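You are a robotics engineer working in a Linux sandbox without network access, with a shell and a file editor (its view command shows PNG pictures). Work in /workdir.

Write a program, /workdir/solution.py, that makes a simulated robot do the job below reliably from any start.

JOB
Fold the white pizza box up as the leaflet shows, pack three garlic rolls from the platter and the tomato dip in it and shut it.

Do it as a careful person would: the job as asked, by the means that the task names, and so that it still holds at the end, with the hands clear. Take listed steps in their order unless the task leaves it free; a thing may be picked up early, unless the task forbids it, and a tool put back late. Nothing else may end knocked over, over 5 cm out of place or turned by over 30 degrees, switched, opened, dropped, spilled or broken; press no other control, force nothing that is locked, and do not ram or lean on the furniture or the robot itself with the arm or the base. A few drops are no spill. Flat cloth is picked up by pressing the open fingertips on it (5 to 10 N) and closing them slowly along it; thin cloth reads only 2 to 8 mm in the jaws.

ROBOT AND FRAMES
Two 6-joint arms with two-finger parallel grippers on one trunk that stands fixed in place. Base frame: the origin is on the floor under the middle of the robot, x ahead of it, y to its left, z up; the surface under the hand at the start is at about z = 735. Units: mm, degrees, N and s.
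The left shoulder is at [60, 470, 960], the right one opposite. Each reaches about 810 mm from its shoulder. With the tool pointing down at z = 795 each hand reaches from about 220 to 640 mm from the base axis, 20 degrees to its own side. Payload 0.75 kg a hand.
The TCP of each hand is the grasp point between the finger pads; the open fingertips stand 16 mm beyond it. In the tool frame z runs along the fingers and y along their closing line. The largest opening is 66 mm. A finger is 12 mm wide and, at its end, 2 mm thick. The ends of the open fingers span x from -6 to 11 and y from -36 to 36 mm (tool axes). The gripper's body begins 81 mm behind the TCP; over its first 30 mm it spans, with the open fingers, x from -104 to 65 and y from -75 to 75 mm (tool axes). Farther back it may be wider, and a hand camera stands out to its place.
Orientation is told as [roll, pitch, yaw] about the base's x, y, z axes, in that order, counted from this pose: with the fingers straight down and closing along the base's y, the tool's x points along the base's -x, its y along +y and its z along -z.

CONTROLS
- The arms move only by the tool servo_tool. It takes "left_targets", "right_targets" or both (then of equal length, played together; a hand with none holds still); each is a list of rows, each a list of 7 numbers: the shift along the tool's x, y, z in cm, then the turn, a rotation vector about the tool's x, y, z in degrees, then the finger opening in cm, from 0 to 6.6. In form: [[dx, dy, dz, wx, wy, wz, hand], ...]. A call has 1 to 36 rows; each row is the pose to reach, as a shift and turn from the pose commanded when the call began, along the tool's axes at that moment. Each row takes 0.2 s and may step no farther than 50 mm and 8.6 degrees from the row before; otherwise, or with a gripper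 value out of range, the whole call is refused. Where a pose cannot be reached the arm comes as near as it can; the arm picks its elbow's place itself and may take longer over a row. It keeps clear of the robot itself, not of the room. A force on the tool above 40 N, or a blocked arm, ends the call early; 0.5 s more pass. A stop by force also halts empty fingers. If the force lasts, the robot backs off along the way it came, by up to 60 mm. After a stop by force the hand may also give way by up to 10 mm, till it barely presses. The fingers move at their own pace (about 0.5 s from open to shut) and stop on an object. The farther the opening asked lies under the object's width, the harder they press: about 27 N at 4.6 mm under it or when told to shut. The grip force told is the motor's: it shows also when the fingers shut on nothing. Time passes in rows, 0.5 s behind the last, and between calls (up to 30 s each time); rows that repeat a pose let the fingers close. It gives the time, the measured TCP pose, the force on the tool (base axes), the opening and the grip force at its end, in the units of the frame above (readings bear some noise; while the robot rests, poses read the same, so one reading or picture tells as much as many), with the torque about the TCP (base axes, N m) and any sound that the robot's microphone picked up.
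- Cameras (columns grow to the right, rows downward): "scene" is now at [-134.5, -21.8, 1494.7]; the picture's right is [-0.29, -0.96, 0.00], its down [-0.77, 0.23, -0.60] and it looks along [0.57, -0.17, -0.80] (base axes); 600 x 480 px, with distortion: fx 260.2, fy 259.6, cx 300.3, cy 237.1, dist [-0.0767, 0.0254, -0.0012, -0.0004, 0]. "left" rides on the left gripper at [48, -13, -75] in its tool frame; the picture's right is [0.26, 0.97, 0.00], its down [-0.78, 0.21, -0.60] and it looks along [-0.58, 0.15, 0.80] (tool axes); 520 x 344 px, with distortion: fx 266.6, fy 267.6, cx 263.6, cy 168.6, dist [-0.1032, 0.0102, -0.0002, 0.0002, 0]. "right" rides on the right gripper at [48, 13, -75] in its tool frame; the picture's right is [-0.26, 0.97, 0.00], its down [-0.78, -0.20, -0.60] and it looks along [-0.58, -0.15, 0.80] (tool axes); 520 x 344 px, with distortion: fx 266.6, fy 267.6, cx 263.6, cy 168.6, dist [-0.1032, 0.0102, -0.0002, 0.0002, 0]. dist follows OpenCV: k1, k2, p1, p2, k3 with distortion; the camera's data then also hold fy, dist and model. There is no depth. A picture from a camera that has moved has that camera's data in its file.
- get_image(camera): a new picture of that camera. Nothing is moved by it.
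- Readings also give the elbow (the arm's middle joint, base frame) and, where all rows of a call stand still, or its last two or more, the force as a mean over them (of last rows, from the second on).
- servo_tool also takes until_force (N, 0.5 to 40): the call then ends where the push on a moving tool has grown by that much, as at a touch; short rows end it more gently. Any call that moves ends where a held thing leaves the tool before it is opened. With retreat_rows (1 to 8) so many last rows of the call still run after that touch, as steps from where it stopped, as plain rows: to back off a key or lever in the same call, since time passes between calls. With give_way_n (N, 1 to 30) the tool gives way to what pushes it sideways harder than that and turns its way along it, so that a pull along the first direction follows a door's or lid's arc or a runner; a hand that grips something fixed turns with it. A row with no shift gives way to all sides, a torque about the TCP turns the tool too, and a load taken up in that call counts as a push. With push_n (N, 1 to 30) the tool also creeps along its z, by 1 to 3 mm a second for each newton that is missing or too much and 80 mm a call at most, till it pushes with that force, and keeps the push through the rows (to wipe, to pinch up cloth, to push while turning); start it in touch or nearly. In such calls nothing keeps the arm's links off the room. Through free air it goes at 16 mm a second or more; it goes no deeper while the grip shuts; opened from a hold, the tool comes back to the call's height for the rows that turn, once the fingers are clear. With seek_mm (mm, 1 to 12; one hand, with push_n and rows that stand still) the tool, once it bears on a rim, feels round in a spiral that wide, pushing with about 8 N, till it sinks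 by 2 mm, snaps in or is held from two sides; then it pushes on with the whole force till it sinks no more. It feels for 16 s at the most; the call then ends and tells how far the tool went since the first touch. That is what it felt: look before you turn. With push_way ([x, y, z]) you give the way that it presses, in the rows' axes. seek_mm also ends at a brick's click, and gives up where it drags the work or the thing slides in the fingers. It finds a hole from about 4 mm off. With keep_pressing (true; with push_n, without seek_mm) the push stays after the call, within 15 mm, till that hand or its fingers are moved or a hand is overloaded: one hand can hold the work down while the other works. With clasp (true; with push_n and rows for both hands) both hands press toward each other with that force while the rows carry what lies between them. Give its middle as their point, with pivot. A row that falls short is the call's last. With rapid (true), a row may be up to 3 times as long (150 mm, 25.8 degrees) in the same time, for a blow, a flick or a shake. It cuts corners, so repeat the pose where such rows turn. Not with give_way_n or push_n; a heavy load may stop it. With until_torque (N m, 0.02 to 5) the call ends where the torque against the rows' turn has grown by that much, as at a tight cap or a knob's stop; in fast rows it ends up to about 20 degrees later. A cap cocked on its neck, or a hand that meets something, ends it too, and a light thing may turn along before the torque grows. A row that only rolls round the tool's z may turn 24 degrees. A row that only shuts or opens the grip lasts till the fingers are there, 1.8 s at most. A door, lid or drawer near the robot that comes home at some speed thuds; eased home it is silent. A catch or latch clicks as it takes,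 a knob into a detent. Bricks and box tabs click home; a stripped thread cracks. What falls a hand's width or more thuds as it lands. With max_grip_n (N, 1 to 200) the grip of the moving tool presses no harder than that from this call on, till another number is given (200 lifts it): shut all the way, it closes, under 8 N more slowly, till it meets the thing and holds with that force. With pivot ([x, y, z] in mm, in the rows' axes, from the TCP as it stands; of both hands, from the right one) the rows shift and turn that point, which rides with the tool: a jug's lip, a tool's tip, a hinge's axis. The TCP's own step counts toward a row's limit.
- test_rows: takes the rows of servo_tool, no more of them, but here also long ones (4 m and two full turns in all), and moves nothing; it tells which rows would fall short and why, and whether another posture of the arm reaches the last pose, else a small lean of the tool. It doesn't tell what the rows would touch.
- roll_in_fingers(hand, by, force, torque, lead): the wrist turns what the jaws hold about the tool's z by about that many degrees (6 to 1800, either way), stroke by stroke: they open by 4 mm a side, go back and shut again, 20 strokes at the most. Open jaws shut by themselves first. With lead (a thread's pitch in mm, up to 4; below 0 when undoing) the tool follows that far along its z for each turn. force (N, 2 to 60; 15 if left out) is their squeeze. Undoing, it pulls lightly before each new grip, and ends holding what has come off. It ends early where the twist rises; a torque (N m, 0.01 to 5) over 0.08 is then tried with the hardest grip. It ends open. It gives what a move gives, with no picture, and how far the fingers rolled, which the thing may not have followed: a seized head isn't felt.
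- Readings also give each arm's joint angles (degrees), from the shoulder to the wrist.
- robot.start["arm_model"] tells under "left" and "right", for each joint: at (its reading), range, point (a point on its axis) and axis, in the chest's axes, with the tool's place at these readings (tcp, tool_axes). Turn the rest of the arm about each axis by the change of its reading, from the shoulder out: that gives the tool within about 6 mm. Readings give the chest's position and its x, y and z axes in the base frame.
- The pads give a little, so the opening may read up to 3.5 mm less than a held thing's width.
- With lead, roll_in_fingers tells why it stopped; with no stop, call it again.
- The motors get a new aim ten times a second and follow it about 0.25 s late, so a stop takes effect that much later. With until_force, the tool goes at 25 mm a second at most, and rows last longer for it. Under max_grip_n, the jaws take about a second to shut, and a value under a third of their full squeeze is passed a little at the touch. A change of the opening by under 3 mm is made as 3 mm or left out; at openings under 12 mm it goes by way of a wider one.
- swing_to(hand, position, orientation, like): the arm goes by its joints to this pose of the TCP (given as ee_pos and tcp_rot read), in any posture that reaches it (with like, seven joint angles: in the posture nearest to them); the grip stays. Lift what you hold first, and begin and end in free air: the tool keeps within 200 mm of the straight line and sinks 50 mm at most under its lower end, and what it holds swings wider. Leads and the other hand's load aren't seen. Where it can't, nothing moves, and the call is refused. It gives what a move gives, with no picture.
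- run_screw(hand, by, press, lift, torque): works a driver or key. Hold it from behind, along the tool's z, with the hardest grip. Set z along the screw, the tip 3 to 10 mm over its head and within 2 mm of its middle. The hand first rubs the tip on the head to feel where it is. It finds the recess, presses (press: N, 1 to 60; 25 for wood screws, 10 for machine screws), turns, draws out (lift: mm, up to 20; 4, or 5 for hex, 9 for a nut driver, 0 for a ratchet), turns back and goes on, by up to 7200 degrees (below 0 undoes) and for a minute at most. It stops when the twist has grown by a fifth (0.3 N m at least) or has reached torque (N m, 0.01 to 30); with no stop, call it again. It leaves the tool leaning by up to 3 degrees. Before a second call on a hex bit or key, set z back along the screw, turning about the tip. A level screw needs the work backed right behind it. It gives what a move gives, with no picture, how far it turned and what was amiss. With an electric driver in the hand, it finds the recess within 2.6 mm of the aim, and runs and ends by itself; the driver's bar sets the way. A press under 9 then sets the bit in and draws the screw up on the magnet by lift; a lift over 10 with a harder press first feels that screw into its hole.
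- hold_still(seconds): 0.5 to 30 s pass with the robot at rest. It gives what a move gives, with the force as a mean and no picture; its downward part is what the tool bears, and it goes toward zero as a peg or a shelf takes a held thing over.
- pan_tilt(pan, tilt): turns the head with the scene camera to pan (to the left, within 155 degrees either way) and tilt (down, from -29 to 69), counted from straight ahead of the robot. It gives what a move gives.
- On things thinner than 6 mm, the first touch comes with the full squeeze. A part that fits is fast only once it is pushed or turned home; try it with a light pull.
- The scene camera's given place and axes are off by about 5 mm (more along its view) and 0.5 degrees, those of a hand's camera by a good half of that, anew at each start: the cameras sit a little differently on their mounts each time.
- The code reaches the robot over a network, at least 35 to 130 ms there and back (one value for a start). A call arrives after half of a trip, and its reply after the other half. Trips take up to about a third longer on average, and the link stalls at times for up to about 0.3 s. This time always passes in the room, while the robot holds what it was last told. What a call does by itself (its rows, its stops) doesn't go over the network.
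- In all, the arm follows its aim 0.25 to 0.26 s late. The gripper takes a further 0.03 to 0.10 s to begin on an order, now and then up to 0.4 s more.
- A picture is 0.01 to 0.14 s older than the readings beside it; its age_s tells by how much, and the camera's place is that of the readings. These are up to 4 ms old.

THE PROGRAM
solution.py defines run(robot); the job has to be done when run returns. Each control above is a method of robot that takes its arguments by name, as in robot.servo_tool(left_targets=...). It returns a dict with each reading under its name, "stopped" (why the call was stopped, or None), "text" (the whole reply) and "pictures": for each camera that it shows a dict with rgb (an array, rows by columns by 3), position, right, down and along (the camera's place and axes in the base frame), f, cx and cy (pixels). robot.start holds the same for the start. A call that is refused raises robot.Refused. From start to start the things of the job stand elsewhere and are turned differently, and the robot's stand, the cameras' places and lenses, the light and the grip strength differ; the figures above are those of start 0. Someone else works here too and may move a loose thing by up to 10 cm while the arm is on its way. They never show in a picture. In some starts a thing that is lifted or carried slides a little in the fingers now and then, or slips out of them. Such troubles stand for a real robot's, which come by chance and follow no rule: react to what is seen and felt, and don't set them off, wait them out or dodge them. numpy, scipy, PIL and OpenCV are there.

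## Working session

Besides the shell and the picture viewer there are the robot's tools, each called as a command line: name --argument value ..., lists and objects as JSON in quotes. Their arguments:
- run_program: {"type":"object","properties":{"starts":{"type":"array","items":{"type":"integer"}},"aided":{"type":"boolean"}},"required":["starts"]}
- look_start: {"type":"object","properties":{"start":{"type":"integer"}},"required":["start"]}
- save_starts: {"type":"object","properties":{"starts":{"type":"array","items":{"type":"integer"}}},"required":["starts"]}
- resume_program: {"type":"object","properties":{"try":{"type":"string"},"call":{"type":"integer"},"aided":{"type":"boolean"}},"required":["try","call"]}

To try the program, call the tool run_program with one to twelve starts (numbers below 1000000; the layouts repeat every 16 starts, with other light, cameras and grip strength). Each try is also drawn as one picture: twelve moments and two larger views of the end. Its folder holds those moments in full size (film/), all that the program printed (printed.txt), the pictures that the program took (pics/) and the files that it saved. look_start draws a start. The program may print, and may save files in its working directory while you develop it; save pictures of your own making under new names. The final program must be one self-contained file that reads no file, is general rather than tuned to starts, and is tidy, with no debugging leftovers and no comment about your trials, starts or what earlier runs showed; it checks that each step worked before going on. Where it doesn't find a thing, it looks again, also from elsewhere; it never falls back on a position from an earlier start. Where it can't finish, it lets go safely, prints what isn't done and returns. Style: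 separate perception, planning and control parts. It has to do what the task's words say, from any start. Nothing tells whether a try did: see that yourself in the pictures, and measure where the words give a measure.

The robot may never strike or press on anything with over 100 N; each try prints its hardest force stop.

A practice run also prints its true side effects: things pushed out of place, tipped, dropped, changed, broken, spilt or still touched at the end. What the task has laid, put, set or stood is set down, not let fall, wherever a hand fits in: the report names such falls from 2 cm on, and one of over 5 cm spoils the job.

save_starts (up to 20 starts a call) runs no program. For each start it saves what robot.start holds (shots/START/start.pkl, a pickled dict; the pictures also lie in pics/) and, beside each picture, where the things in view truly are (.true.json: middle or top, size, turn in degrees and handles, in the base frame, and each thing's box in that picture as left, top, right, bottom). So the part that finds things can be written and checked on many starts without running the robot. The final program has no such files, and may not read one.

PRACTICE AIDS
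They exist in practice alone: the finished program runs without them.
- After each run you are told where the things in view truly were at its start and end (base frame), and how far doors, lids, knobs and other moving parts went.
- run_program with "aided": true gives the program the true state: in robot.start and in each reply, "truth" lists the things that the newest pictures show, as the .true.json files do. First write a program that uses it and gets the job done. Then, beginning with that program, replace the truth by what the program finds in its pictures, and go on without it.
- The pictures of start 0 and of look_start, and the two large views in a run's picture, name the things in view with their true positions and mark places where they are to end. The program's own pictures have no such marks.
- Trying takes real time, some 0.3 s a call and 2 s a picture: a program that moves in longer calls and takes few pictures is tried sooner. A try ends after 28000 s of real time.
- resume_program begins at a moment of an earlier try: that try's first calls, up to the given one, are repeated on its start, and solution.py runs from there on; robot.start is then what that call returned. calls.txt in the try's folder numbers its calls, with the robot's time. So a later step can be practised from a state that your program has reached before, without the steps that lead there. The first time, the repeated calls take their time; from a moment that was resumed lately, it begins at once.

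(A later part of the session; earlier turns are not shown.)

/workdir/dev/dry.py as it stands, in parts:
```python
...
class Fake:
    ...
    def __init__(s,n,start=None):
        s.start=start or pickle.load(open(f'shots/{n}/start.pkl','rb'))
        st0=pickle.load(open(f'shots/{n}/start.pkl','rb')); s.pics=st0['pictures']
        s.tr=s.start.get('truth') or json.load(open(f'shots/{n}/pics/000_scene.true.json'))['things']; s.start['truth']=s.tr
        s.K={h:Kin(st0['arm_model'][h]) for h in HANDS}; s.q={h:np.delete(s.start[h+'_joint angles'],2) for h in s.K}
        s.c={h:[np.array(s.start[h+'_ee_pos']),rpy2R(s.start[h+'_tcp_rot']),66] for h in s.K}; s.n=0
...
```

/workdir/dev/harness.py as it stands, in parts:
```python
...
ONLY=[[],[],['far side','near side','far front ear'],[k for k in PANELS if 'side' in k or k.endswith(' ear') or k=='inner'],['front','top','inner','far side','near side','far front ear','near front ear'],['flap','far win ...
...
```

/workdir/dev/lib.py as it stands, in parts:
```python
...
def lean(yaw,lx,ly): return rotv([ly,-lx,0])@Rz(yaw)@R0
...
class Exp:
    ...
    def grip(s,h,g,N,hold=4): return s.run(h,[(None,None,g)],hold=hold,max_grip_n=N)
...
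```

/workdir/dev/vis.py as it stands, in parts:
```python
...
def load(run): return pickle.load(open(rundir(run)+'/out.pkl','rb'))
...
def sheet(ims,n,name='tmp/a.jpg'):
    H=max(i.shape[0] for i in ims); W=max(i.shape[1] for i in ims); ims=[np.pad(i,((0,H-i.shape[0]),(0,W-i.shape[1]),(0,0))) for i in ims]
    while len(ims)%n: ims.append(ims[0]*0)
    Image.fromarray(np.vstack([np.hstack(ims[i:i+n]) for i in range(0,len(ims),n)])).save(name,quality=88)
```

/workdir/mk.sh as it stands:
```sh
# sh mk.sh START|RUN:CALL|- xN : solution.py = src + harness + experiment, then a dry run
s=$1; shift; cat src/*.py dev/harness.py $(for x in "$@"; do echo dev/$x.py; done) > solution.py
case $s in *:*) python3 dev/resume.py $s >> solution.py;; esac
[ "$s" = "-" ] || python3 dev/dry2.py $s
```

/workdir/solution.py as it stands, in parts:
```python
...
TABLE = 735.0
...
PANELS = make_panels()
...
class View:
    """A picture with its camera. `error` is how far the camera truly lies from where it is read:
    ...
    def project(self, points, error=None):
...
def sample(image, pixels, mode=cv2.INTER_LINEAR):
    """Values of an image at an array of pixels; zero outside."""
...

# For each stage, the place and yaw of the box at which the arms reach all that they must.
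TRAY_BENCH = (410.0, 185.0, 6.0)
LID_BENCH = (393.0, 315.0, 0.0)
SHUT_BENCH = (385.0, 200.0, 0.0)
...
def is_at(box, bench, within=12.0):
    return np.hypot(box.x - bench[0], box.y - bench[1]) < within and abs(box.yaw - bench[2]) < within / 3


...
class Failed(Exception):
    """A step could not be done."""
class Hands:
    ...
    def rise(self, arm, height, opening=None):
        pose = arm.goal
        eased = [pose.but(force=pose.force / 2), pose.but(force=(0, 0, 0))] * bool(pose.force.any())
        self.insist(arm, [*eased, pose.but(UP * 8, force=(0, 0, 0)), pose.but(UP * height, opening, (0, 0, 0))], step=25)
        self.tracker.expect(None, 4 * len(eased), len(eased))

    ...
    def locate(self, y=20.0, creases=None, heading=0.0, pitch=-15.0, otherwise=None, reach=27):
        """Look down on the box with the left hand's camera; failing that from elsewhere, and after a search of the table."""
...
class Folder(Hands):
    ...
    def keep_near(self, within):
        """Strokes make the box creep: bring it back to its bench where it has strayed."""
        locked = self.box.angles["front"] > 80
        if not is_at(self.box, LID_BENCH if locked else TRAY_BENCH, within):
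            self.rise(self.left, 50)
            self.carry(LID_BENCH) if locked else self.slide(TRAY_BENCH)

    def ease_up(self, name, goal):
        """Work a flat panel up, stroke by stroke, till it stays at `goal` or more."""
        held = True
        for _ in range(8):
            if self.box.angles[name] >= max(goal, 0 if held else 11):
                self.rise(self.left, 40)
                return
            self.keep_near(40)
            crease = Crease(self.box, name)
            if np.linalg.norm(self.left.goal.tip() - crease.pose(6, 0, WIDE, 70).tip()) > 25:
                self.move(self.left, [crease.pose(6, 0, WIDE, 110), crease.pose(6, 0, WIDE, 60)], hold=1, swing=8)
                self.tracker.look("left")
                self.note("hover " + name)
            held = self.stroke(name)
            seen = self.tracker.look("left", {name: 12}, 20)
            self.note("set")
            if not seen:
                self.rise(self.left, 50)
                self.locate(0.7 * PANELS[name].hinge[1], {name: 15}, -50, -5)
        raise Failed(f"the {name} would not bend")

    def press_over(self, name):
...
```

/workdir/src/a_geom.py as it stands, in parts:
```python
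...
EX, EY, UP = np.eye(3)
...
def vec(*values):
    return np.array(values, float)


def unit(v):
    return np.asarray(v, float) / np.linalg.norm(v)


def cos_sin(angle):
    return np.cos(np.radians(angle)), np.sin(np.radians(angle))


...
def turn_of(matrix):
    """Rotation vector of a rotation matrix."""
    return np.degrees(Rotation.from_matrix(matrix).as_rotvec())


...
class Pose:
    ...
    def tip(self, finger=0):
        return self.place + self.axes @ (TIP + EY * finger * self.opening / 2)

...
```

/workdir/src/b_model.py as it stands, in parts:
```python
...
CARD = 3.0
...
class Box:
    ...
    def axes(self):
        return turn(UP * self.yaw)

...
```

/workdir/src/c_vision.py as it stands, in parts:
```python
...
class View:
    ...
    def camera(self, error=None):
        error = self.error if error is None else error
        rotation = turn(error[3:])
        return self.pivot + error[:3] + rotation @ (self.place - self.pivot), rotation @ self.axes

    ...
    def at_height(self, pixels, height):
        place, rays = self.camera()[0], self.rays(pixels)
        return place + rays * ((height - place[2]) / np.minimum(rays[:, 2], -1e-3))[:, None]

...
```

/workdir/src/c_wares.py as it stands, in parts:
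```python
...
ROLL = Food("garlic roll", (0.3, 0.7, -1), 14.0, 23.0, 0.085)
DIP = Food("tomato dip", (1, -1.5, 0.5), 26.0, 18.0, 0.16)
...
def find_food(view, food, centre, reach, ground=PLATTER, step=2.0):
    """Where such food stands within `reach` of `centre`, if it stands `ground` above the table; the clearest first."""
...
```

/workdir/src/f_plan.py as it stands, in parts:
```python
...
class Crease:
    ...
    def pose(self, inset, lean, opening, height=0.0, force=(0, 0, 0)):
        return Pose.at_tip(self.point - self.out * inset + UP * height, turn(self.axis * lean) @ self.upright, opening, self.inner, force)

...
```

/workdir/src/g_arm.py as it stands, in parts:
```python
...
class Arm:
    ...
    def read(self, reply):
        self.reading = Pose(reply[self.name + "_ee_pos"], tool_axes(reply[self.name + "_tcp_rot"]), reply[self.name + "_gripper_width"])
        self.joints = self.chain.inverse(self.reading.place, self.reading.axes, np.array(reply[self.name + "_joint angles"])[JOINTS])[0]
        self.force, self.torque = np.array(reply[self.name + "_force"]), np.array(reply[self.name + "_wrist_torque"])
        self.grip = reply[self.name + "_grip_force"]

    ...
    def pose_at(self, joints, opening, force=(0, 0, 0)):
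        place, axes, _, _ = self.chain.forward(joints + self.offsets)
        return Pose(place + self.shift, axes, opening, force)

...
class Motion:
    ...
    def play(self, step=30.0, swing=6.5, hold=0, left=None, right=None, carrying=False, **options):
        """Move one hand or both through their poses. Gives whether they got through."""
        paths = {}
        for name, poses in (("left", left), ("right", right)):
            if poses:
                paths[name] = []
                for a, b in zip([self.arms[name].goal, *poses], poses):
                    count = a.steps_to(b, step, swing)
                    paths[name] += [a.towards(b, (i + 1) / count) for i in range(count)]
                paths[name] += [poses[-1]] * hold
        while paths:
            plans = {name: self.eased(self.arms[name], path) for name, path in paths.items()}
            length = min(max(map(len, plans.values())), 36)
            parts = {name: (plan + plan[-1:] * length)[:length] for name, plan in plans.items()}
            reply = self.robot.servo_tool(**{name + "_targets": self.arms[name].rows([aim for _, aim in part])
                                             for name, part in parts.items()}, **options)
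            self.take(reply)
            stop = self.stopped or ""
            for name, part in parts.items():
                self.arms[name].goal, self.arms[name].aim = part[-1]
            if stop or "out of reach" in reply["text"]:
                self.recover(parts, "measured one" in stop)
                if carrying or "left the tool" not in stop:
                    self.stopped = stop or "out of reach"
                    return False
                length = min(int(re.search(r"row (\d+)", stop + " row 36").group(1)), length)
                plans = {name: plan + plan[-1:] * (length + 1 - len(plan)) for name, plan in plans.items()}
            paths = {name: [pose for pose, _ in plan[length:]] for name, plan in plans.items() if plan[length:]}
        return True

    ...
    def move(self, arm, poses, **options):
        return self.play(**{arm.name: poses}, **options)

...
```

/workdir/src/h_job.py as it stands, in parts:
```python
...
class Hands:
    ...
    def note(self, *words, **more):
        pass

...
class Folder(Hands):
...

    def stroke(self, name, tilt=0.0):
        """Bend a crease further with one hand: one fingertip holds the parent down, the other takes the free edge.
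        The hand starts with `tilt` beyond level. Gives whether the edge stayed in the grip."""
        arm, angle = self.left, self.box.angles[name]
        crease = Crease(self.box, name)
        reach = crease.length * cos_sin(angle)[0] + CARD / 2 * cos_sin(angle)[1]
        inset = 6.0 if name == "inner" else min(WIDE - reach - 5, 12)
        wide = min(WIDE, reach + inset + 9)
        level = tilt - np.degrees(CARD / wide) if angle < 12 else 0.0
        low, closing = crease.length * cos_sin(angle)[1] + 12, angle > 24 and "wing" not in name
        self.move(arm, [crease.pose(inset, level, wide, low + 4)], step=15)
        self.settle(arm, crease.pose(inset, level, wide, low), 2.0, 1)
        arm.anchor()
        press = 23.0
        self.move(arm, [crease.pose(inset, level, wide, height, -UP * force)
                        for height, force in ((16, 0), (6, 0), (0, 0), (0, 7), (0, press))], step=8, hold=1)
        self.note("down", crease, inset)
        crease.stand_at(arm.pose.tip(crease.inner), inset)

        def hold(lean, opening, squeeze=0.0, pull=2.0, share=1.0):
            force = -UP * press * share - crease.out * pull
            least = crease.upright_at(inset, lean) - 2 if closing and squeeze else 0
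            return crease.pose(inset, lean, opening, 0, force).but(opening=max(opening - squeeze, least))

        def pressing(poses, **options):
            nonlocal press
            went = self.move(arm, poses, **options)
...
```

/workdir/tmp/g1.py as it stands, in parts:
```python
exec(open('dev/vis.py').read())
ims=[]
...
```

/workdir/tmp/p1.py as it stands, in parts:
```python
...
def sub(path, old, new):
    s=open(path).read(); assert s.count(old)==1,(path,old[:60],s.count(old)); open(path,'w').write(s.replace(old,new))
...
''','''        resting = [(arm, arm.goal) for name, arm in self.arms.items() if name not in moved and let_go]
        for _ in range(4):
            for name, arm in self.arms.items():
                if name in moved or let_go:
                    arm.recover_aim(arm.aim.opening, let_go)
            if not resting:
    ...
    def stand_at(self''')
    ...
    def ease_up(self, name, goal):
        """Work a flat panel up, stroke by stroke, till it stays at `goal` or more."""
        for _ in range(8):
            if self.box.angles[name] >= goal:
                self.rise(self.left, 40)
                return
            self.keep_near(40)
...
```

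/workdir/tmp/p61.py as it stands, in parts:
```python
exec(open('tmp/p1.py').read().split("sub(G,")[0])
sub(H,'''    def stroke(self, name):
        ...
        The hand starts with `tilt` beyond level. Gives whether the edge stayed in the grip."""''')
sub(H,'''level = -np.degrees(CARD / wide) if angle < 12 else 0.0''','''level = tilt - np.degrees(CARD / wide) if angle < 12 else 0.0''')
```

```bash
cd /workdir && cat > tmp/p62.py <<'E'
exec(open('tmp/p1.py').read().split("sub(G,")[0])
sub(H,'''    def stroke(self, name, tilt=0.0):
        """Bend a crease further with one hand: one fingertip holds the parent down, the other takes the free edge.
        The hand starts with `tilt` beyond level. Gives whether the edge stayed in the grip."""''','''    def level_off(self, pose_at, lean):
        """Lean the pressing hand till the wrist's torque shows that both fingertips bear. Gives the lean."""
        arm, side = self.left, 0
        axis = unit(turn_of(pose_at(1).axes @ pose_at(0).axes.T))
        for _ in range(5):
            lever = 1000 * (arm.torque @ axis) / max(arm.force[2], 10)
            if abs(lever) < 22 or lever * side < 0:
                break
            side = np.sign(lever)
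            lean += side
            self.move(arm, [pose_at(lean)], hold=1)
            self.note("level %.1f" % lean)
        return lean

    def stroke(self, name):
        """Bend a crease further with one hand: one fingertip holds the parent down, the other takes the free edge.
        Gives whether the edge stayed in the grip."""''')
sub(H,'''level = tilt - np.degrees(CARD / wide) if angle < 12 else 0.0''','''level = -np.degrees(CARD / wide) if angle < 12 else 0.0''')
sub(H,'''        crease.stand_at(arm.pose.tip(crease.inner), inset)
''','''        if angle < 16 and name != "inner":
            level = self.level_off(lambda lean: crease.pose(inset, lean, wide, 0, -UP * press), level)
        crease.stand_at(arm.pose.tip(crease.inner), inset)
''')
E
python3 tmp/p62.py
cat > dev/x23.py <<'E'
@guarded
def run(D):
    D.only=ONLY[5]
    for name in ('near wing','far wing'): D.ease_up(name,27)
    D.ease_up('flap',25)
E
sh mk.sh 047.51:278 x23 2>&1 | tail -1
```

```text
dry ok 65 calls
```

resume_program --try "047_start51" --call 278 --aided true

```text
start 51: the program ran to its end; ended at 681 s after 74 calls; force stops 0; side effects: none; picture: runs/062_start51/film.png
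truly, at the start (base frame, mm): white pizza box middle [389.0, 79.0, 736.0], turned -159.0 degrees; garlic roll middle [288.0, -295.0, 760.0], turned 174.0 degrees; white pizza box inside top [390.0, 78.0, 738.0], turned -159.0 degrees; garlic roll middle [447.0, -312.0, 760.0], turned -106.0 degrees; garlic roll middle [368.0, -304.0, 760.0], turned -146.0 degrees; tomato dip middle [527.0, -321.0, 760.0], turned -96.0 degrees; white pizza box right side middle [288.0, 41.0, 736.0], turned to -0.0 degrees (shut 90.0, open 0.0); white pizza box right back ear middle [326.0, -59.0, 736.0], turned to 0.0 degrees (shut 90.0, open 0.0); white pizza box back wall middle [428.0, -22.0, 736.0], turned to -0.0 degrees (shut 90.0, open 0.0); platter middle [407.0, -308.0, 741.0], turned -96.0 degrees; white pizza box right lid wing middle [374.0, -156.0, 736.0], turned to 0.0 degrees (shut 90.0, open 0.0); white pizza box right front ear middle [251.0, 142.0, 736.0], turned to -0.0 degrees (shut 90.0, open 0.0); white pizza box lid middle [464.0, -118.0, 736.0], turned to 0.0 degrees (shut 90.0, open 0.0); white pizza box front wall middle [351.0, 181.0, 736.0], turned to -0.0 degrees (shut 90.0, open 0.0); white pizza box left side middle [491.0, 117.0, 736.0], turned to -0.0 degrees (shut 90.0, open 0.0); white pizza box left back ear middle [528.0, 17.0, 736.0], turned to 0.0 degrees (shut 90.0, open 0.0)
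truly, at the end (base frame, mm): white pizza box middle [392.0, 325.0, 737.0], turned 179.0 degrees; garlic roll middle [288.0, -295.0, 760.0], turned 174.0 degrees; white pizza box inside top [392.0, 323.0, 738.0], turned 179.0 degrees; garlic roll middle [447.0, -312.0, 760.0], turned -106.0 degrees; garlic roll middle [368.0, -304.0, 760.0], turned -146.0 degrees; tomato dip middle [527.0, -321.0, 760.0], turned -96.0 degrees; white pizza box lid flap middle [388.0, 18.0, 747.0], turned to 29.9 degrees (shut 90.0, open 0.0); white pizza box lid middle [389.0, 114.0, 736.0], turned to 0.0 degrees (shut 90.0, open 0.0); white pizza box left lid wing middle [483.0, 109.0, 748.0], turned to 33.1 degrees (shut 90.0, open 0.0); white pizza box right lid wing middle [295.0, 111.0, 747.0], turned to 31.3 degrees (shut 90.0, open 0.0); white pizza box back wall middle [390.0, 217.0, 737.0], turned to -0.0 degrees (shut 90.0, open 0.0); platter middle [407.0, -308.0, 741.0], turned -96.0 degrees; white pizza box left back ear middle [442.0, 246.0, 762.0], turned to 89.5 degrees (shut 90.0, open 0.0); white pizza box right back ear middle [339.0, 246.0, 762.0], turned to 87.3 degrees (shut 90.0, open 0.0); pizza box leaflet middle [734.0, -30.0, 868.0], turned -81.0 degrees; white pizza box left side middle [473.0, 324.0, 763.0], turned to 91.2 degrees (shut 90.0, open 0.0)
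truly, parts that move: white pizza box right side turns from 90 (shut) to 0 (open) degrees: -0 at the start, -0 to 91.4 on the way, 91.3 at the end; white pizza box right back ear turns from 90 (shut) to 0 (open) degrees: 0 at the start, 0 to 87.5 on the way, 87.3 at the end; white pizza box back wall turns from 90 (shut) to 0 (open) degrees: -0 at the start, -0.1 to -0 on the way, -0 at the end; white pizza box right lid wing turns from 90 (shut) to 0 (open) degrees: 0 at the start, 0 to 66.2 on the way, 31.3 at the end; white pizza box right front ear turns from 90 (shut) to 0 (open) degrees: -0 at the start, -0 to -0 on the way, -0 at the end; white pizza box lid turns from 90 (shut) to 0 (open) degrees: 0 at the start, -0.2 to 0.1 on the way, 0 at the end; white pizza box front wall turns from 90 (shut) to 0 (open) degrees: -0 at the start, -0 to -0 on the way, -0 at the end; white pizza box left side turns from 90 (shut) to 0 (open) degrees: -0 at the start, -0 to 91.3 on the way, 91.2 at the end
351 678s set fit 55 0.93 d(-3,3,1) | (392,325,-1) P=30 Wf=33 Wn=31
```

```bash
cd /workdir; ls -d runs/06*; grep -v "held thing" $(ls -d runs/06* | tail -1)/log.txt | sed -e 's/  */ /g' -e 's/\[ /[/g' | cut -c1-130
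```

```text
runs/061_start51
runs/062_start51
281 552s down tip [-70 -213 5] F [-1 3 25] T [0. 0.8 -0.1] g 66/0 | (398,308,0) 
282 553s level -1.6 tip [-103 -213 4] F [-2 2 27] T [0.2 -0.5 0.2] g 66/0 | (398,308,0) 
283 554s squeeze tip [-71 -213 5] F [-1 1 25] T [0.3 -0.7 0. ] g 54/9 | (398,308,0) 
285 558s lean 12 p27 tip [-70 -212 5] F [-3 2 25] T [0.1 -0.8 0. ] g 54/14 | (398,308,0) Wn=17
286 560s lean 20 p27 tip [-70 -212 5] F [-5 4 27] T [0.2 -0.7 -0.1] g 53/15 | (398,308,0) Wn=27
287 562s lean 28 p29 tip [-76 -212 5] F [-3 1 23] T [0.1 -0.3 -0.1] g 37/0 | (398,308,0) Wn=11
290 567s set fit 67 0.91 d(-8,1,1) | (401,307,0) Wn=11
293 573s down tip [-70 -217 6] F [2 -1 30] T [0. 1. -0.1] g 66/0 | (401,307,0) Wn=11
294 574s level -1.6 tip [-103 -217 4] F [0 0 24] T [0. 0.1 0. ] g 65/0 | (401,307,0) Wn=11
295 575s squeeze tip [-72 -216 5] F [1 -2 20] T [0. -0.6 -0. ] g 53/12 | (400,307,0) Wn=11
296 578s lean 18 p27 tip [-72 -216 5] F [-1 3 27] T [-0. -0.7 -0.2] g 50/12 | (400,307,0) Wn=36
297 580s lean 36 p26 tip [-81 -215 5] F [-6 3 28] T [0.1 -0.4 0.1] g 41/12 | (400,307,0) Wn=51
298 582s lean 52 p20 tip [-81 -216 5] F [-10 10 33] T [0.6 -0.2 -0.2] g 41/13 | (400,307,0) Wn=66
301 588s set fit 66 0.90 d(-7,1,1) | (404,304,0) Wn=31
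304 593s hover far wing fit 39 0.85 d(-7,1,1) | (404,304,0) Wn=31
307 598s down tip [59 -214 3] F [-2 0 25] T [0. -0.5 -0. ] g 65/0 | (404,304,0) Wn=31
308 599s squeeze tip [59 -213 3] F [6 -5 23] T [0.1 0.5 -0.1] g 60/9 | (403,304,0) Wn=31
310 604s lean 12 p22 tip [59 -213 3] F [7 -6 27] T [0.1 0.9 0. ] g 59/14 | (403,304,0) Wf=19 Wn=31
311 605s lean 20 p20 tip [59 -214 4] F [3 -4 28] T [0.1 0.8 -0.1] g 58/14 | (403,304,0) Wf=30 Wn=31
312 607s lean 28 p25 tip [67 -213 4] F [6 -7 19] T [0. 0.2 0.1] g 43/0 | (402,305,0) Wf=13 Wn=31
315 612s set fit 40 0.83 d(-5,2,0) | (399,308,-1) Wf=13 Wn=31
318 618s down tip [64 -217 3] F [2 1 22] T [0.1 0.7 0. ] g 65/0 | (399,308,-1) Wf=13 Wn=31
319 619s level -3.6 tip [97 -217 1] F [-1 1 24] T [0.1 0.5 0. ] g 65/0 | (399,308,-1) Wf=13 Wn=31
320 620s squeeze tip [61 -218 3] F [0 0 25] T [0.1 0.2 -0. ] g 54/13 | (402,308,0) Wf=13 Wn=31
321 623s lean 18 p22 tip [60 -218 4] F [3 0 29] T [0.2 0.7 -0. ] g 51/12 | (402,308,0) Wf=40 Wn=31
322 624s lean 36 p27 tip [73 -218 5] F [8 -5 18] T [-0.1 0.1 0. ] g 40/6 | (401,308,-1) Wf=55 Wn=31
323 626s lean 52 p29 tip [72 -219 5] F [9 -5 22] T [0. -0.1 0. ] g 40/11 | (400,309,-1) Wf=71 Wn=31
326 632s set fit 46 0.96 d(-5,3,0) | (396,310,-1) Wf=33 Wn=31
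329 638s hover flap fit 53 0.88 d(-6,2,1) | (396,310,-1) Wf=33 Wn=31
332 643s down tip [0 -276 4] F [1 -3 22] T [0.5 0.2 0. ] g 66/0 | (396,310,-1) Wf=33 Wn=31
333 644s level -3.7 tip [0 -308 3] F [-4 3 22] T [-0.8 0.2 -0.1] g 66/0 | (396,310,-1) Wf=33 Wn=31
334 646s squeeze tip [0 -278 4] F [1 -5 21] T [-0.1 0.1 0.1] g 60/6 | (396,308,-1) Wf=33 Wn=31
336 650s lean 12 p26 tip [-1 -278 4] F [4 -8 24] T [0.7 0.2 0. ] g 52/14 | (396,308,-1) P=17 Wf=33 Wn=31
337 653s lean 20 p30 tip [-2 -286 4] F [3 -9 20] T [0.2 0.2 0.1] g 43/9 | (396,311,-1) P=24 Wf=33 Wn=31
338 654s lean 28 p30 tip [-2 -286 4] F [6 -11 24] T [0.3 0.2 -0. ] g 42/15 | (396,311,-1) P=31 Wf=33 Wn=31
341 659s set fit 55 0.93 d(-4,2,0) | (396,316,-1) P=10 Wf=33 Wn=31
344 665s down tip [-3 -273 4] F [-1 1 26] T [-0.1 0.1 -0.1] g 65/0 | (396,316,-1) P=10 Wf=33 Wn=31
345 666s squeeze tip [-3 -273 4] F [5 -6 25] T [0.7 0.2 -0.1] g 56/11 | (396,315,-1) P=10 Wf=33 Wn=31
346 669s lean 18 p22 tip [-3 -273 4] F [1 -1 28] T [0.8 0.1 -0.3] g 54/10 | (396,315,-1) P=36 Wf=33 Wn=31
347 671s lean 36 p28 tip [-5 -283 5] F [3 -10 16] T [0. 0.1 -0.1] g 42/7 | (396,318,-1) P=51 Wf=33 Wn=31
348 673s lean 52 p30 tip [-5 -284 5] F [4 -10 21] T [-0. 0.1 0.1] g 40/12 | (396,320,-1) P=66 Wf=33 Wn=31
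351 678s set fit 55 0.93 d(-3,3,1) | (392,325,-1) P=30 Wf=33 Wn=31
```

```bash
cd /workdir && cat > tmp/p63.py <<'E'
exec(open('tmp/p1.py').read().split("sub(G,")[0])
s=open(H).read()
a=s.index('    def level_off('); b=s.index('    def stroke(self, name)')
s=s[:a]+'''    def level_off(self, crease, inset, lean, opening, press):
        """Lean the pressing hand till the wrist's torque shows that both fingertips bear. Gives that lean."""
        arm, way = self.left, 0
        for _ in range(3):
            lever = 1000 * (arm.torque @ crease.axis) / max(arm.force[2], 10)
            if abs(lever) < opening / 3 or lever * way < 0:
                break
            way = np.sign(lever)
            lean += way
            self.move(arm, [crease.pose(inset, lean, opening, 0, -UP * press)], hold=1)
            self.note("level %.1f" % lean, crease, inset)
        return lean

'''+s[b:]
open(H,'w').write(s)
sub(H,'''        if angle < 16 and name != "inner":
            level = self.level_off(lambda lean: crease.pose(inset, lean, wide, 0, -UP * press), level)
''','''        if angle < 16:
            level = self.level_off(crease, inset, level, wide, press)
''')
sub(H,'''        held = True
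        for _ in range(8):
            if self.box.angles[name] >= max(goal, 0 if held else 11):
                self.rise(self.left, 40)
                return
            self.keep_near(40)
''','''        held, strokes = True, 0
        while self.box.angles[name] < max(goal, 0 if held else 11):
            strokes += 1
            if strokes > 14:
                raise Failed(f"the {name} would not bend")
            self.keep_near(40 if strokes % 5 else 16)
''')
sub(H,'''                self.locate(0.7 * PANELS[name].hinge[1], {name: 15}, -50, -5)
        raise Failed(f"the {name} would not bend")
''','''                self.locate(0.7 * PANELS[name].hinge[1], {name: 15}, -50, -5)
        self.rise(self.left, 40)
''')
sub(H,'''        for _ in range(4):
            self.locate(-20, pitch=-10)
            box = self.box
            if is_at(box, bench, 16):''','''        for attempt in range(6):
            self.locate(-20, pitch=-10)
            box = self.box
            if is_at(box, bench, max(16, 7 * attempt)):''')
sub(F,'LID_BENCH = (393.0, 315.0, 0.0)','LID_BENCH = (404.0, 315.0, 0.0)')
sub(F,'''# For each stage, the place and yaw of the box at which the arms reach all that they must.''','''# For each stage, the place and yaw of the box at which the arms reach all that they must, and the fingertips
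# come down on the table beside it.''')
E
python3 tmp/p63.py
for b in "404.0, 315.0, 0.0" "425.0, 305.0, 3.0" "435.0, 315.0, 0.0"; do sh mk.sh - dryall; sed -i "s/^LID_BENCH = .*/LID_BENCH = ($b)/" solution.py; echo "== $b"; python3 dev/dry2.py 4 2>&1 | grep -v table | cut -c1-200; done
```

```text
== 404.0, 315.0, 0.0
  !! 30 [('stroke', 1496), ('pressing', 1484)] {'left platform': 10}
  !! 299 [('insist', 1263), ('<genexpr>', 1263)] {'left elbow': 13}
['## 0 find the blank n=0 t=0', '## 1 slide it within reach n=5 t=0', '## 2 fold the sides up n=14 t=0', '## 3 fold the ears in n=107 t=0', '## 4 fold the front wall and lock the inner wall n=163 t=0'
dry ok 452 calls
== 425.0, 305.0, 3.0
  !! 30 [('stroke', 1496), ('pressing', 1484)] {'left platform': 10}
  !! 267 [('stand_up', 1578), ('ease_up', 1534)] {'left elbow': 11}
  !! 268 [('ease_up', 1537), ('stroke', 1466)] {'left elbow': 11}
  !! 278 [('stand_up', 1578), ('ease_up', 1534)] {'left elbow': 11}
  !! 279 [('ease_up', 1537), ('stroke', 1466)] {'left elbow': 11}
  !! 299 [('insist', 1263), ('<genexpr>', 1263)] {'left elbow': 10}
  !! 300 [('stand_up', 1587), ('press_over', 1552)] {'left elbow': 11}
  !! 322 [('fold_wings_and_flap', 1599), ('ease_up', 1534)] {'left elbow': 11}
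  !! 323 [('ease_up', 1537), ('stroke', 1466)] {'left elbow': 11}
  !! 333 [('fold_wings_and_flap', 1599), ('ease_up', 1534)] {'left elbow': 11}
  !! 334 [('ease_up', 1537), ('stroke', 1466)] {'left elbow': 11}
  !! 335 [('ease_up', 1537), ('stroke', 1467)] {'left elbow': 11}
  !! 343 [('fold_wings_and_flap', 1599), ('ease_up', 1534)] {'left elbow': 11}
  !! 344 [('ease_up', 1537), ('stroke', 1466)] {'left elbow': 11}
  !! 353 [('fold_wings_and_flap', 1599), ('ease_up', 1534)] {'left elbow': 11}
['## 0 find the blank n=0 t=0', '## 1 slide it within reach n=5 t=0', '## 2 fold the sides up n=14 t=0', '## 3 fold the ears in n=107 t=0', '## 4 fold the front wall and lock the inner wall n=163 t=0'
dry ok 452 calls
== 435.0, 315.0, 0.0
  !! 30 [('stroke', 1496), ('pressing', 1484)] {'left platform': 10}
  !! 267 [('stand_up', 1578), ('ease_up', 1534)] {'left elbow': 10}
  !! 278 [('stand_up', 1578), ('ease_up', 1534)] {'left elbow': 11}
  !! 299 [('insist', 1263), ('<genexpr>', 1263)] {'left elbow': 10}
  !! 300 [('stand_up', 1587), ('press_over', 1552)] {'left elbow': 11}
  !! 322 [('fold_wings_and_flap', 1599), ('ease_up', 1534)] {'left elbow': 11}
  !! 333 [('fold_wings_and_flap', 1599), ('ease_up', 1534)] {'left elbow': 11}
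  !! 343 [('fold_wings_and_flap', 1599), ('ease_up', 1534)] {'left elbow': 11}
  !! 353 [('fold_wings_and_flap', 1599), ('ease_up', 1534)] {'left elbow': 11}
['## 0 find the blank n=0 t=0', '## 1 slide it within reach n=5 t=0', '## 2 fold the sides up n=14 t=0', '## 3 fold the ears in n=107 t=0', '## 4 fold the front wall and lock the inner wall n=163 t=0'
dry ok 452 calls
```

```bash
cd /workdir && sed -i "s/^LID_BENCH = .*/LID_BENCH = (403.0, 324.0, 0.0)/" src/f_plan.py; for b in "403.0, 324.0, 0.0" "420.0, 318.0, 3.0" "388.0, 355.0, -3.0"; do sh mk.sh - dryall; sed -i "s/^LID_BENCH = .*/LID_BENCH = ($b)/" solution.py; echo "== $b"; python3 dev/dry2.py 4 2>&1 | grep -v table | cut -c1-120; done; grep -n "elbow\|platform" dev/dry.py | cut -c1-260
cat > tmp/g4.py <<'E'
exec(open('dev/vis.py').read())
ims=[]
for n in (0,1,3,6,9,11,13,14):
    st=pickle.load(open(f'shots/{n}/start.pkl','rb')); v=View(st['pictures']['scene'])
    xs=np.arange(800,200,-2.5); ys=np.arange(750,-200,-2.5)
    g=np.stack(np.meshgrid(xs,ys,[TABLE],indexing='ij'),-1)[:,:,0]
    im=sample(v.rgb,v.project(g)).clip(0,255); im=(255*(im/255)**.7).astype(np.uint8); im=np.ascontiguousarray(im)
    cv2.rectangle(im,(int((750-440)/2.5),int((800-490)/2.5)),(int((750+10)/2.5),int((800-320)/2.5)),(255,0,0))
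    cv2.putText(im,str(n),(3,14),0,.5,(255,255,0)); ims.append(np.pad(im,((0,4),(0,4),(0,0))))
sheet(ims,4)
E
python3 tmp/g4.py
```

```text
== 403.0, 324.0, 0.0
  !! 30 [('stroke', 1496), ('pressing', 1484)] {'left platform': 10}
['## 0 find the blank n=0 t=0', '## 1 slide it within reach n=5 t=0', '## 2 fold the sides up n=14 t=0', '## 3 fold the 
dry ok 452 calls
== 420.0, 318.0, 3.0
  !! 30 [('stroke', 1496), ('pressing', 1484)] {'left platform': 10}
  !! 267 [('stand_up', 1578), ('ease_up', 1534)] {'left elbow': 11}
  !! 278 [('stand_up', 1578), ('ease_up', 1534)] {'left elbow': 10}
  !! 299 [('insist', 1263), ('<genexpr>', 1263)] {'left elbow': 10}
  !! 322 [('fold_wings_and_flap', 1599), ('ease_up', 1534)] {'left elbow': 11}
  !! 333 [('fold_wings_and_flap', 1599), ('ease_up', 1534)] {'left elbow': 11}
  !! 343 [('fold_wings_and_flap', 1599), ('ease_up', 1534)] {'left elbow': 11}
  !! 353 [('fold_wings_and_flap', 1599), ('ease_up', 1534)] {'left elbow': 11}
['## 0 find the blank n=0 t=0', '## 1 slide it within reach n=5 t=0', '## 2 fold the sides up n=14 t=0', '## 3 fold the 
dry ok 452 calls
== 388.0, 355.0, -3.0
  !! 30 [('stroke', 1496), ('pressing', 1484)] {'left platform': 10}
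  !! 248 [('ease_up', 1537), ('stroke', 1470)] {'left platform': 9}
  !! 249 [('stroke', 1496), ('pressing', 1484)] {'left platform': 2}
  !! 250 [('stroke', 1502), ('pressing', 1484)] {'left platform': 7}
  !! 255 [('insist', 1263), ('<genexpr>', 1263)] {'left platform': 6}
  !! 259 [('ease_up', 1537), ('stroke', 1470)] {'left platform': 6}
  !! 260 [('stroke', 1496), ('pressing', 1484)] {'left platform': -5}
  !! 261 [('lift', 1490), ('pressing', 1484)] {'left platform': 1}
  !! 309 [('insist', 1263), ('<genexpr>', 1263)] {'left platform': 7}
  !! 310 [('stand_up', 1587), ('press_over', 1552)] {'left sing': 14, 'left platform': -3}
  !! 311 [('stand_up', 1587), ('press_over', 1556)] {'left sing': 14, 'left platform': 11}
['## 0 find the blank n=0 t=0', '## 1 slide it within reach n=5 t=0', '## 2 fold the sides up n=14 t=0', '## 3 fold the 
dry ok 452 calls
38:                note(h+' ik',16-e*8); note(h+' sing',abs(s.q[h][4])+5); note(h+' elbow',s.q[h][2]-8)
41:                for h in T: note(h+' table',b[h][2][:,2].min()-735+5); note(h+' platform',sdf(b[h][2],((-500,-900,0),(180,900,833))).min())
```

View /workdir/tmp/a.jpg

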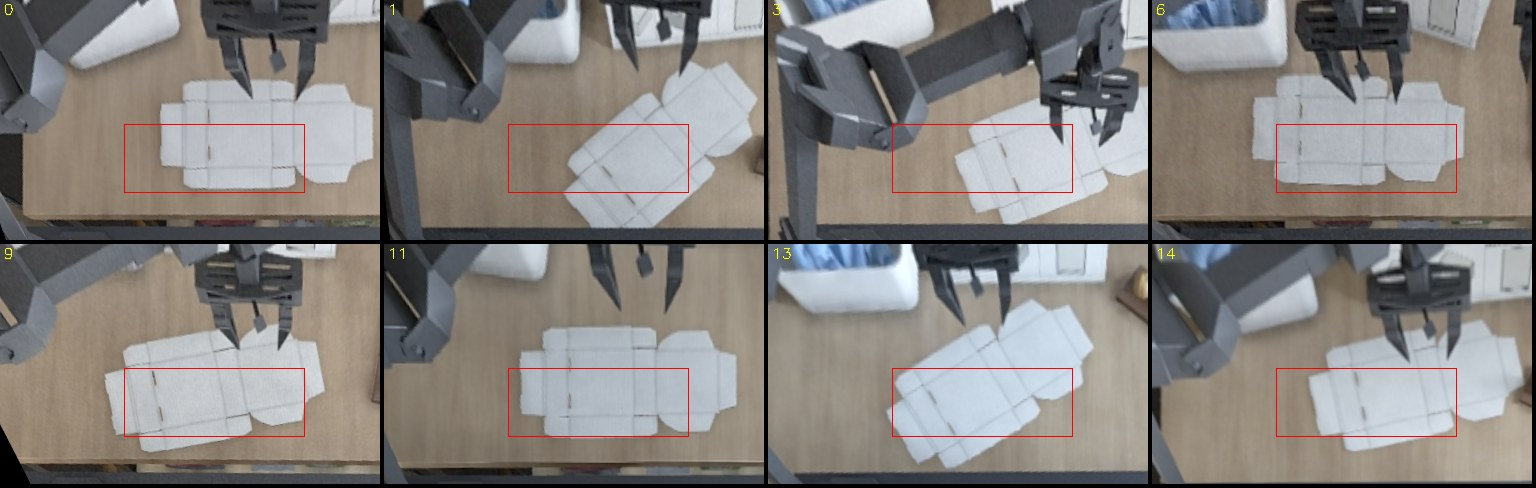

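```bash
cd /workdir && cat > tmp/f8.py <<'E'
exec(open('dev/vis.py').read())
def pic(f):
    p=json.load(open(f[:-4]+'.json')); p['rgb']=np.array(Image.open(f).convert('RGB')); return View(p)
def job(d):
    s=d[5:]+' '
    for f in sorted(glob.glob(d+'/pics/*_scene.png')):
        if int(f.split('/')[-1][:3])<400: continue
        v=pic(f); i=[len(find_food(v,k,vec(420,-20,735),70,CARD)) for k in (ROLL,DIP)]
        o=[sum((abs(p[1]+20)>105 or not 260<p[0]<525) and 200<np.hypot(p[0]-60,p[1]+470)<760 and p[0]>215 for p in find_food(v,k,vec(500,-250,735),330)) for k in (ROLL,DIP)]
        s+=' %d%d/%d%d%s'%(*i,*o,'' if i[0]+o[0]==3 and i[1]+o[1]==1 else '?')
    return s
import multiprocessing as mp
with mp.Pool(2) as P:
    for s in P.map(job,[d for r in ('044','045','047','052','059') for d in sorted(glob.glob(f'runs/{r}_*'))]):
        if '/' in s: print(s)
E
python3 tmp/f8.py
```

```text
044_start16  00/31 10/21 20/11 30/01 31/00 00/00?
044_start17  00/31 00/31 10/21 20/11 30/01 31/00 00/00?
044_start22  00/31 10/21 20/11 20/01? 30/01 31/00 00/00?
044_start24  00/31 10/21 20/11 30/01 31/00 00/00?
044_start27  00/30? 10/20? 20/10? 20/01? 30/00? 30/00? 30/00? 30/00? 30/00? 30/00? 30/00? 30/00? 30/00?
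044_start31  00/31 00/31 10/21 20/11 20/01? 30/01 30/00?
045_start34  00/31 10/21 20/11 20/00? 30/01 31/00 00/00?
045_start35  00/31 10/21 20/11 20/00? 30/01 31/00 00/00?
045_start36  00/31 10/21 20/11 20/00? 30/01 31/00 00/00?
045_start37  00/31 10/21 20/11 20/01? 30/01 31/00 00/00?
045_start39  00/31 10/21 20/11 20/01? 30/01 31/00 00/00?
045_start41  00/31 10/21 20/11 20/01? 30/01 31/00 00/00?
045_start42  00/31 10/21 20/11 20/01? 30/01 31/00 00/00?
045_start43  00/30? 10/20? 20/10? 30/00? 31/00 00/00?
045_start44  00/31 10/21 20/11 30/01 31/00 00/00?
045_start46  00/31 10/21 20/11 30/01 31/00 00/00?
047_start48  00/31 10/21 20/11 20/00? 30/01 31/00 00/00?
047_start51  00/31 10/21 20/11 20/01? 30/01 31/00 00/00?
047_start53  00/31 10/21 20/11 20/01? 30/01 31/00 00/00?
047_start54  00/31 10/21 20/11 20/01? 30/01 31/00 00/00?
047_start55  00/31 10/21 20/11 30/01 31/00 00/00?
047_start56  00/31 10/21 20/11 30/01 31/00 00/00?
047_start58  00/31 10/21 20/11 30/01 31/00 00/00?
047_start61  00/31 10/21 20/11 20/00? 30/01 31/00 00/00?
047_start63  00/31 10/21 20/11 20/01? 30/01 31/00 00/00?
047_start79  00/31 10/21 20/11 20/01? 30/01 31/00 00/00?
052_start100  00/31 10/21 20/11 20/00? 30/01 31/00
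052_start101  00/31 10/21 20/11 20/01? 30/01 31/00
052_start102  00/31 10/21 20/11 20/01? 30/01 31/00
052_start103  00/31 10/21 20/11 20/01? 30/01 31/00
052_start104  00/31 10/21 20/11 30/01 31/00
052_start106  00/31 10/21 20/11 30/01 31/00
052_start107  00/30? 10/20? 20/10? 30/00? 31/00
052_start96  00/31 10/21 20/11 30/01 31/00
052_start98  00/31 10/21 20/11 20/00? 30/01 31/00
052_start99  00/31 10/21 20/11 20/11 20/11 20/11 30/01 30/01 31/00
059_start108  00/31 10/21 20/11 30/01 31/00
059_start109  00/31 10/21 20/11 30/01 31/00
059_start110  00/31 10/21 20/11 30/01 31/00
059_start111  00/31 10/21 20/11 30/01 30/01
059_start113  00/31 10/21 20/11 30/01 31/00
```

```bash
cd /workdir && python3 - <<'E'
exec(open('dev/vis.py').read())
d='runs/052_start99'
sc=[int(f.split('/')[-1][:3]) for f in sorted(glob.glob(d+'/pics/*_scene.png'))]; print(sc)
fs=[f for f in sorted(glob.glob(d+'/pics/*.png')) if sc[3]<=int(f.split('/')[-1][:3])<=sc[-1] and 'left' not in f]
ims=[]
for f in fs[:30]:
    im=np.array(Image.open(f).convert('RGB'))
    if 'scene' in f: im=im[110:280,280:537]
    im=cv2.resize((255*(im/255)**.75).astype(np.uint8),(260,172),interpolation=cv2.INTER_AREA); cv2.putText(im,f.split('/')[-1][:5],(3,14),0,.5,(255,255,0)); ims.append(im)
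sheet(ims,6)
E
```

```text
[0, 485, 503, 521, 537, 553, 569, 583, 590, 607]
```

View /workdir/tmp/a.jpg

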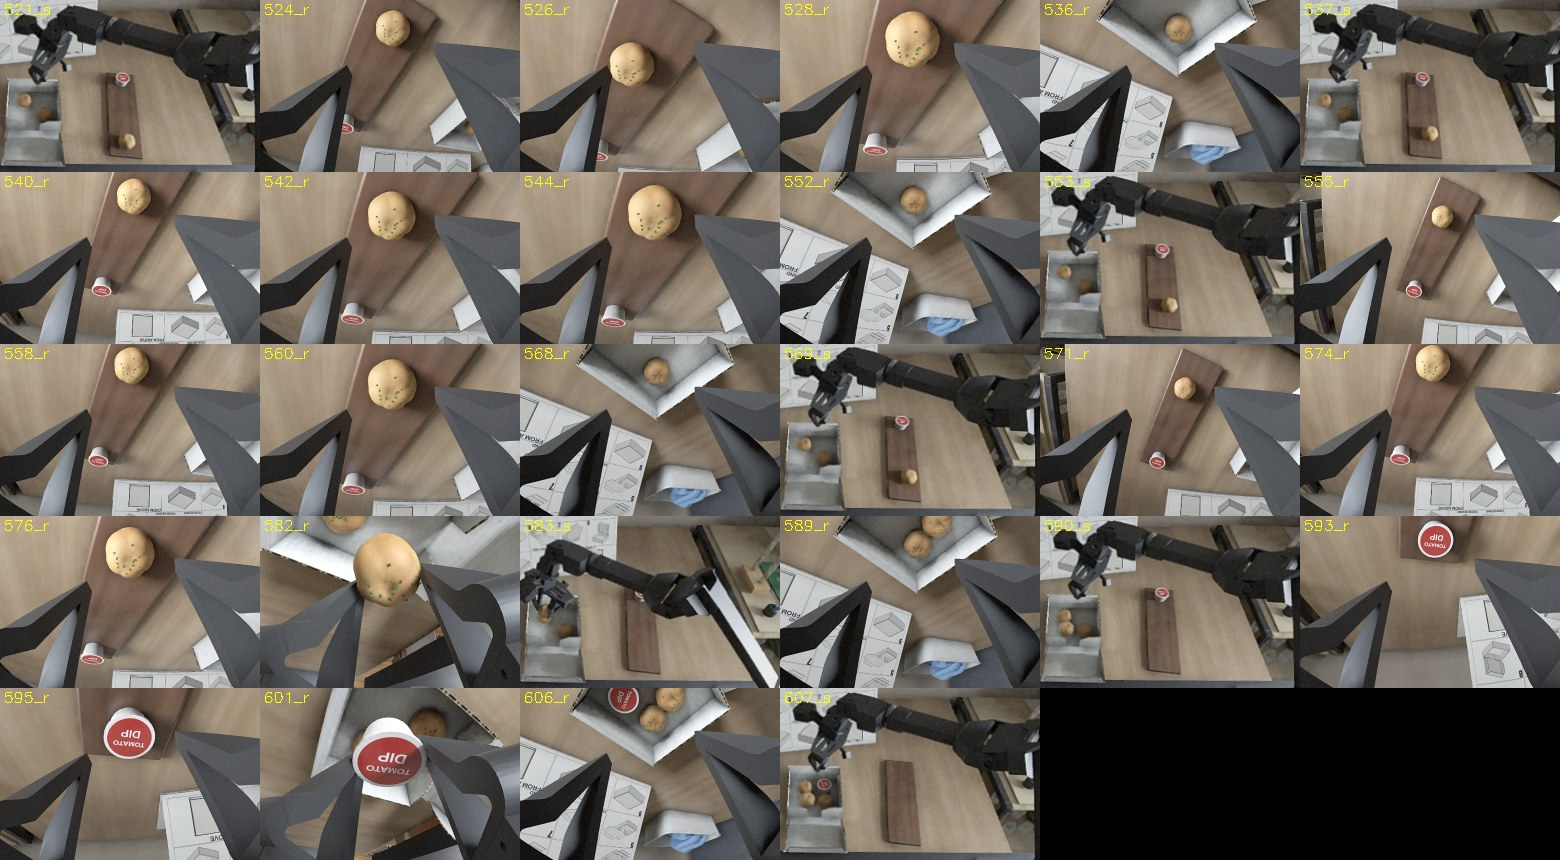

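```bash
cd /workdir && for f in runs/04[3-7]_*/log.txt; do grep -v "held thing" $f | sed -e 's/ T \[[^]]*\]//' -e 's/  */ /g' -e 's/\[ /[/g' | sed -n '/## 7/,/## 8/p' | grep -A2 -E "food \[(2[0-9][0-9]|30[0-9])\." | grep -E "food|SHORT|grip|STOP" | cut -c1-150 | sed "s|^|$(echo $f | cut -c6-16) |" | cut -d'|' -f1; done | tail -40; awk '$1>=455 && $1<=500' runs/052_start99/calls.txt | tr '\n' ';' | sed 's/servo_tool//g'
```

```text
043_start20 426 828s food [304. -228. 747.] moved 1 tip [213 -115 126] F [-1 1 1] g 66/0 
043_start20 428 830s food [303. -229. 747.] moved 1 tip [213 -115 63] F [-1 0 2] g 66/0 
043_start20 432 836s grip tip [207 -115 17] F [0 1 2] g 42/2 
043_start3/ 477 918s food [290. -296. 747.] moved 1 tip [278 -122 125] F [0 1 1] g 66/0 
043_start3/ 479 920s food [289. -295. 747.] moved 1 tip [279 -123 59] F [0 1 1] g 66/0 
043_start3/ 483 928s grip tip [279 -125 16] F [0 0 3] g 40/4 
045_start35 497 958s food [290. -294. 747.] moved 1 tip [276 -123 125] F [-1 1 1] g 66/0 
045_start35 499 959s food [289. -293. 747.] moved 1 tip [274 -124 62] F [-1 0 1] g 66/0 
045_start35 502 966s grip tip [273 -128 16] F [-1 1 3] g 42/4 
045_start36 497 946s food [302. -230. 747.] moved 1 tip [214 -121 126] F [0 1 2] g 66/0 
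045_start36 499 948s food [303. -229. 747.] moved 1 tip [214 -119 61] F [0 0 1] g 66/0 
045_start36 503 955s grip tip [214 -117 16] F [-1 0 4] g 41/3 
045_start42 515 980s food [266. -258. 747.] moved 2 tip [241 -152 126] F [0 0 1] g 66/0 
045_start42 517 982s food [266. -256. 747.] moved 2 tip [241 -154 61] F [0 0 2] g 66/0 
045_start42 521 989s grip tip [240 -152 16] F [-1 0 2] g 41/4 
045_start44 509 938s food [274. -368. 747.] moved 2 tip [347 -137 127] F [0 0 2] g 66/0 
045_start44 511 940s food [274. -368. 747.] moved 0 tip [346 -135 62] F [-1 0 2] g 66/0 
045_start44 514 946s grip tip [348 -134 17] F [-1 0 1] g 41/5 
047_start51 520 1013s food [286. -292. 747.] moved 3 tip [280 -114 124] F [-1 1 1] g 66/0 
047_start51 522 1015s food [285. -293. 747.] moved 1 tip [279 -114 59] F [0 0 2] g 66/0 
047_start51 525 1021s grip tip [279 -114 17] F [0 0 2] g 44/2 
047_start58 495 932s food [266. -258. 747.] moved 0 tip [238 -155 122] F [0 1 1] g 66/0 
047_start58 497 934s food [266. -258. 747.] moved 0 tip [237 -154 56] F [0 0 1] g 66/0 
047_start58 501 940s grip tip [241 -159 14] F [1 1 1] g 40/3 
455 900.8 s get_image;456 901.7 s ;457 903.4 s ;458 907.2 s ;459 908.8 s ;460 912.9 s ;461 913.1 s get_image;462 914.8 s ;463 915.7 s ;464 918.2 s ;465 921.0 s ;466 922.5 s ;467 922.6 s get_image;468 923.0 s get_image;469 926.1 s ;470 927.3 s ;471 927.5 s get_image;472 929.0 s ;473 929.2 s get_image;474 930.5 s ;475 930.6 s get_image;476 931.5 s ;477 933.2 s ;478 940.1 s ;479 942.0 s ;480 946.1 s ;481 948.7 s ;482 951.6 s ;483 951.7 s get_image;484 952.1 s get_image;485 955.2 s ;486 956.6 s ;487 956.8 s get_image;488 958.3 s ;489 958.4 s get_image;490 959.5 s ;491 959.6 s get_image;492 960.5 s ;493 961.4 s ;494 963.1 s ;495 969.9 s ;496 971.2 s ;497 972.9 s ;498 975.7 s ;499 975.9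 s get_image;500 976.4 s get_image;
```

```bash
cd /workdir && cat > tmp/f9.py <<'E'
exec(open('dev/vis.py').read())
def pic(f):
    p=json.load(open(f[:-4]+'.json')); p['rgb']=np.array(Image.open(f).convert('RGB')); return View(p)
rows=[]
for r in ('044','045','047','052','059'):
  for d in sorted(glob.glob(f'runs/{r}_*')):
    sc=[int(f.split('/')[-1][:3]) for f in glob.glob(d+'/pics/*_scene.png') if int(f.split('/')[-1][:3])>400]
    if not sc: continue
    for f in sorted(glob.glob(d+'/pics/*_right.png')):
        if int(f.split('/')[-1][:3])<min(sc): continue
        v=pic(f); c=v.at_height(np.array([263.,90.]),TABLE+26)[0]
        if c[1]>-150 or v.camera()[0][2]>TABLE+250: continue
        for food in (ROLL,DIP):
            for p in find_food(v,food,c,35):
                angles=np.arange(0,360,10); circle=np.c_[(*cos_sin(angles),0*angles)]
                near,far=(sample(v.rgb,v.project(p+circle*radius)).sum(1) for radius in (37,90))
                rows.append((np.percentile(near,60)/np.percentile(far,75),f[5:],p.round(),round(v.camera()[0][2]-TABLE)))
rows.sort(key=lambda r:-r[0]); print(len(rows),np.percentile([r[0] for r in rows],[5,25,50,75,90,95]).round(2))
for r in rows[:30]: print('%.2f'%r[0],*r[1:])
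E
python3 tmp/f9.py
```

```text
246 [0.5 0.5 0.6 0.6 0.7 0.7]
0.78 052_start101/pics/556_right.png [ 531. -256.  747.] 142
0.77 052_start99/pics/542_right.png [ 315. -313.  747.] 149
0.76 047_start63/pics/551_right.png [ 577. -265.  747.] 144
0.76 052_start99/pics/526_right.png [ 316. -313.  747.] 148
0.75 052_start99/pics/560_right.png [ 315. -311.  747.] 146
0.75 052_start99/pics/544_right.png [ 314. -312.  747.] 135
0.75 052_start99/pics/576_right.png [ 318. -311.  747.] 148
0.74 052_start104/pics/582_right.png [ 337. -332.  747.] 144
0.74 052_start99/pics/528_right.png [ 313. -313.  747.] 134
0.73 047_start63/pics/590_right.png [ 417. -269.  747.] 146
0.73 052_start101/pics/595_right.png [ 372. -272.  747.] 143
0.71 044_start31/pics/553_right.png [ 497. -272.  747.] 142
0.70 045_start37/pics/597_right.png [ 371. -270.  747.] 143
0.69 044_start31/pics/596_right.png [ 416. -272.  747.] 142
0.69 052_start99/pics/540_right.png [ 316. -317.  747.] 215
0.69 045_start37/pics/560_right.png [ 530. -256.  747.] 142
0.68 047_start56/pics/595_right.png [ 341. -335.  747.] 144
0.68 052_start106/pics/569_right.png [ 269. -248.  747.] 143
0.67 059_start113/pics/577_right.png [ 343. -418.  747.] 146
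0.67 044_start24/pics/576_right.png [ 336. -335.  747.] 142
0.67 047_start53/pics/538_right.png [ 377. -270.  747.] 140
0.67 052_start106/pics/515_right.png [ 435. -434.  747.] 135
0.66 047_start58/pics/551_right.png [ 271. -252.  747.] 141
0.66 059_start108/pics/673_right.png [ 274. -373.  747.] 151
0.66 047_start79/pics/602_right.png [ 415. -267.  747.] 148
0.65 052_start99/pics/558_right.png [ 315. -315.  747.] 213
0.65 044_start22/pics/582_right.png [ 401. -242.  747.] 143
0.65 047_start55/pics/570_right.png [ 407. -291.  747.] 139
0.65 052_start107/pics/550_right.png [ 729. -324.  747.] 117
0.65 052_start106/pics/532_right.png [ 381. -374.  747.] 140
```

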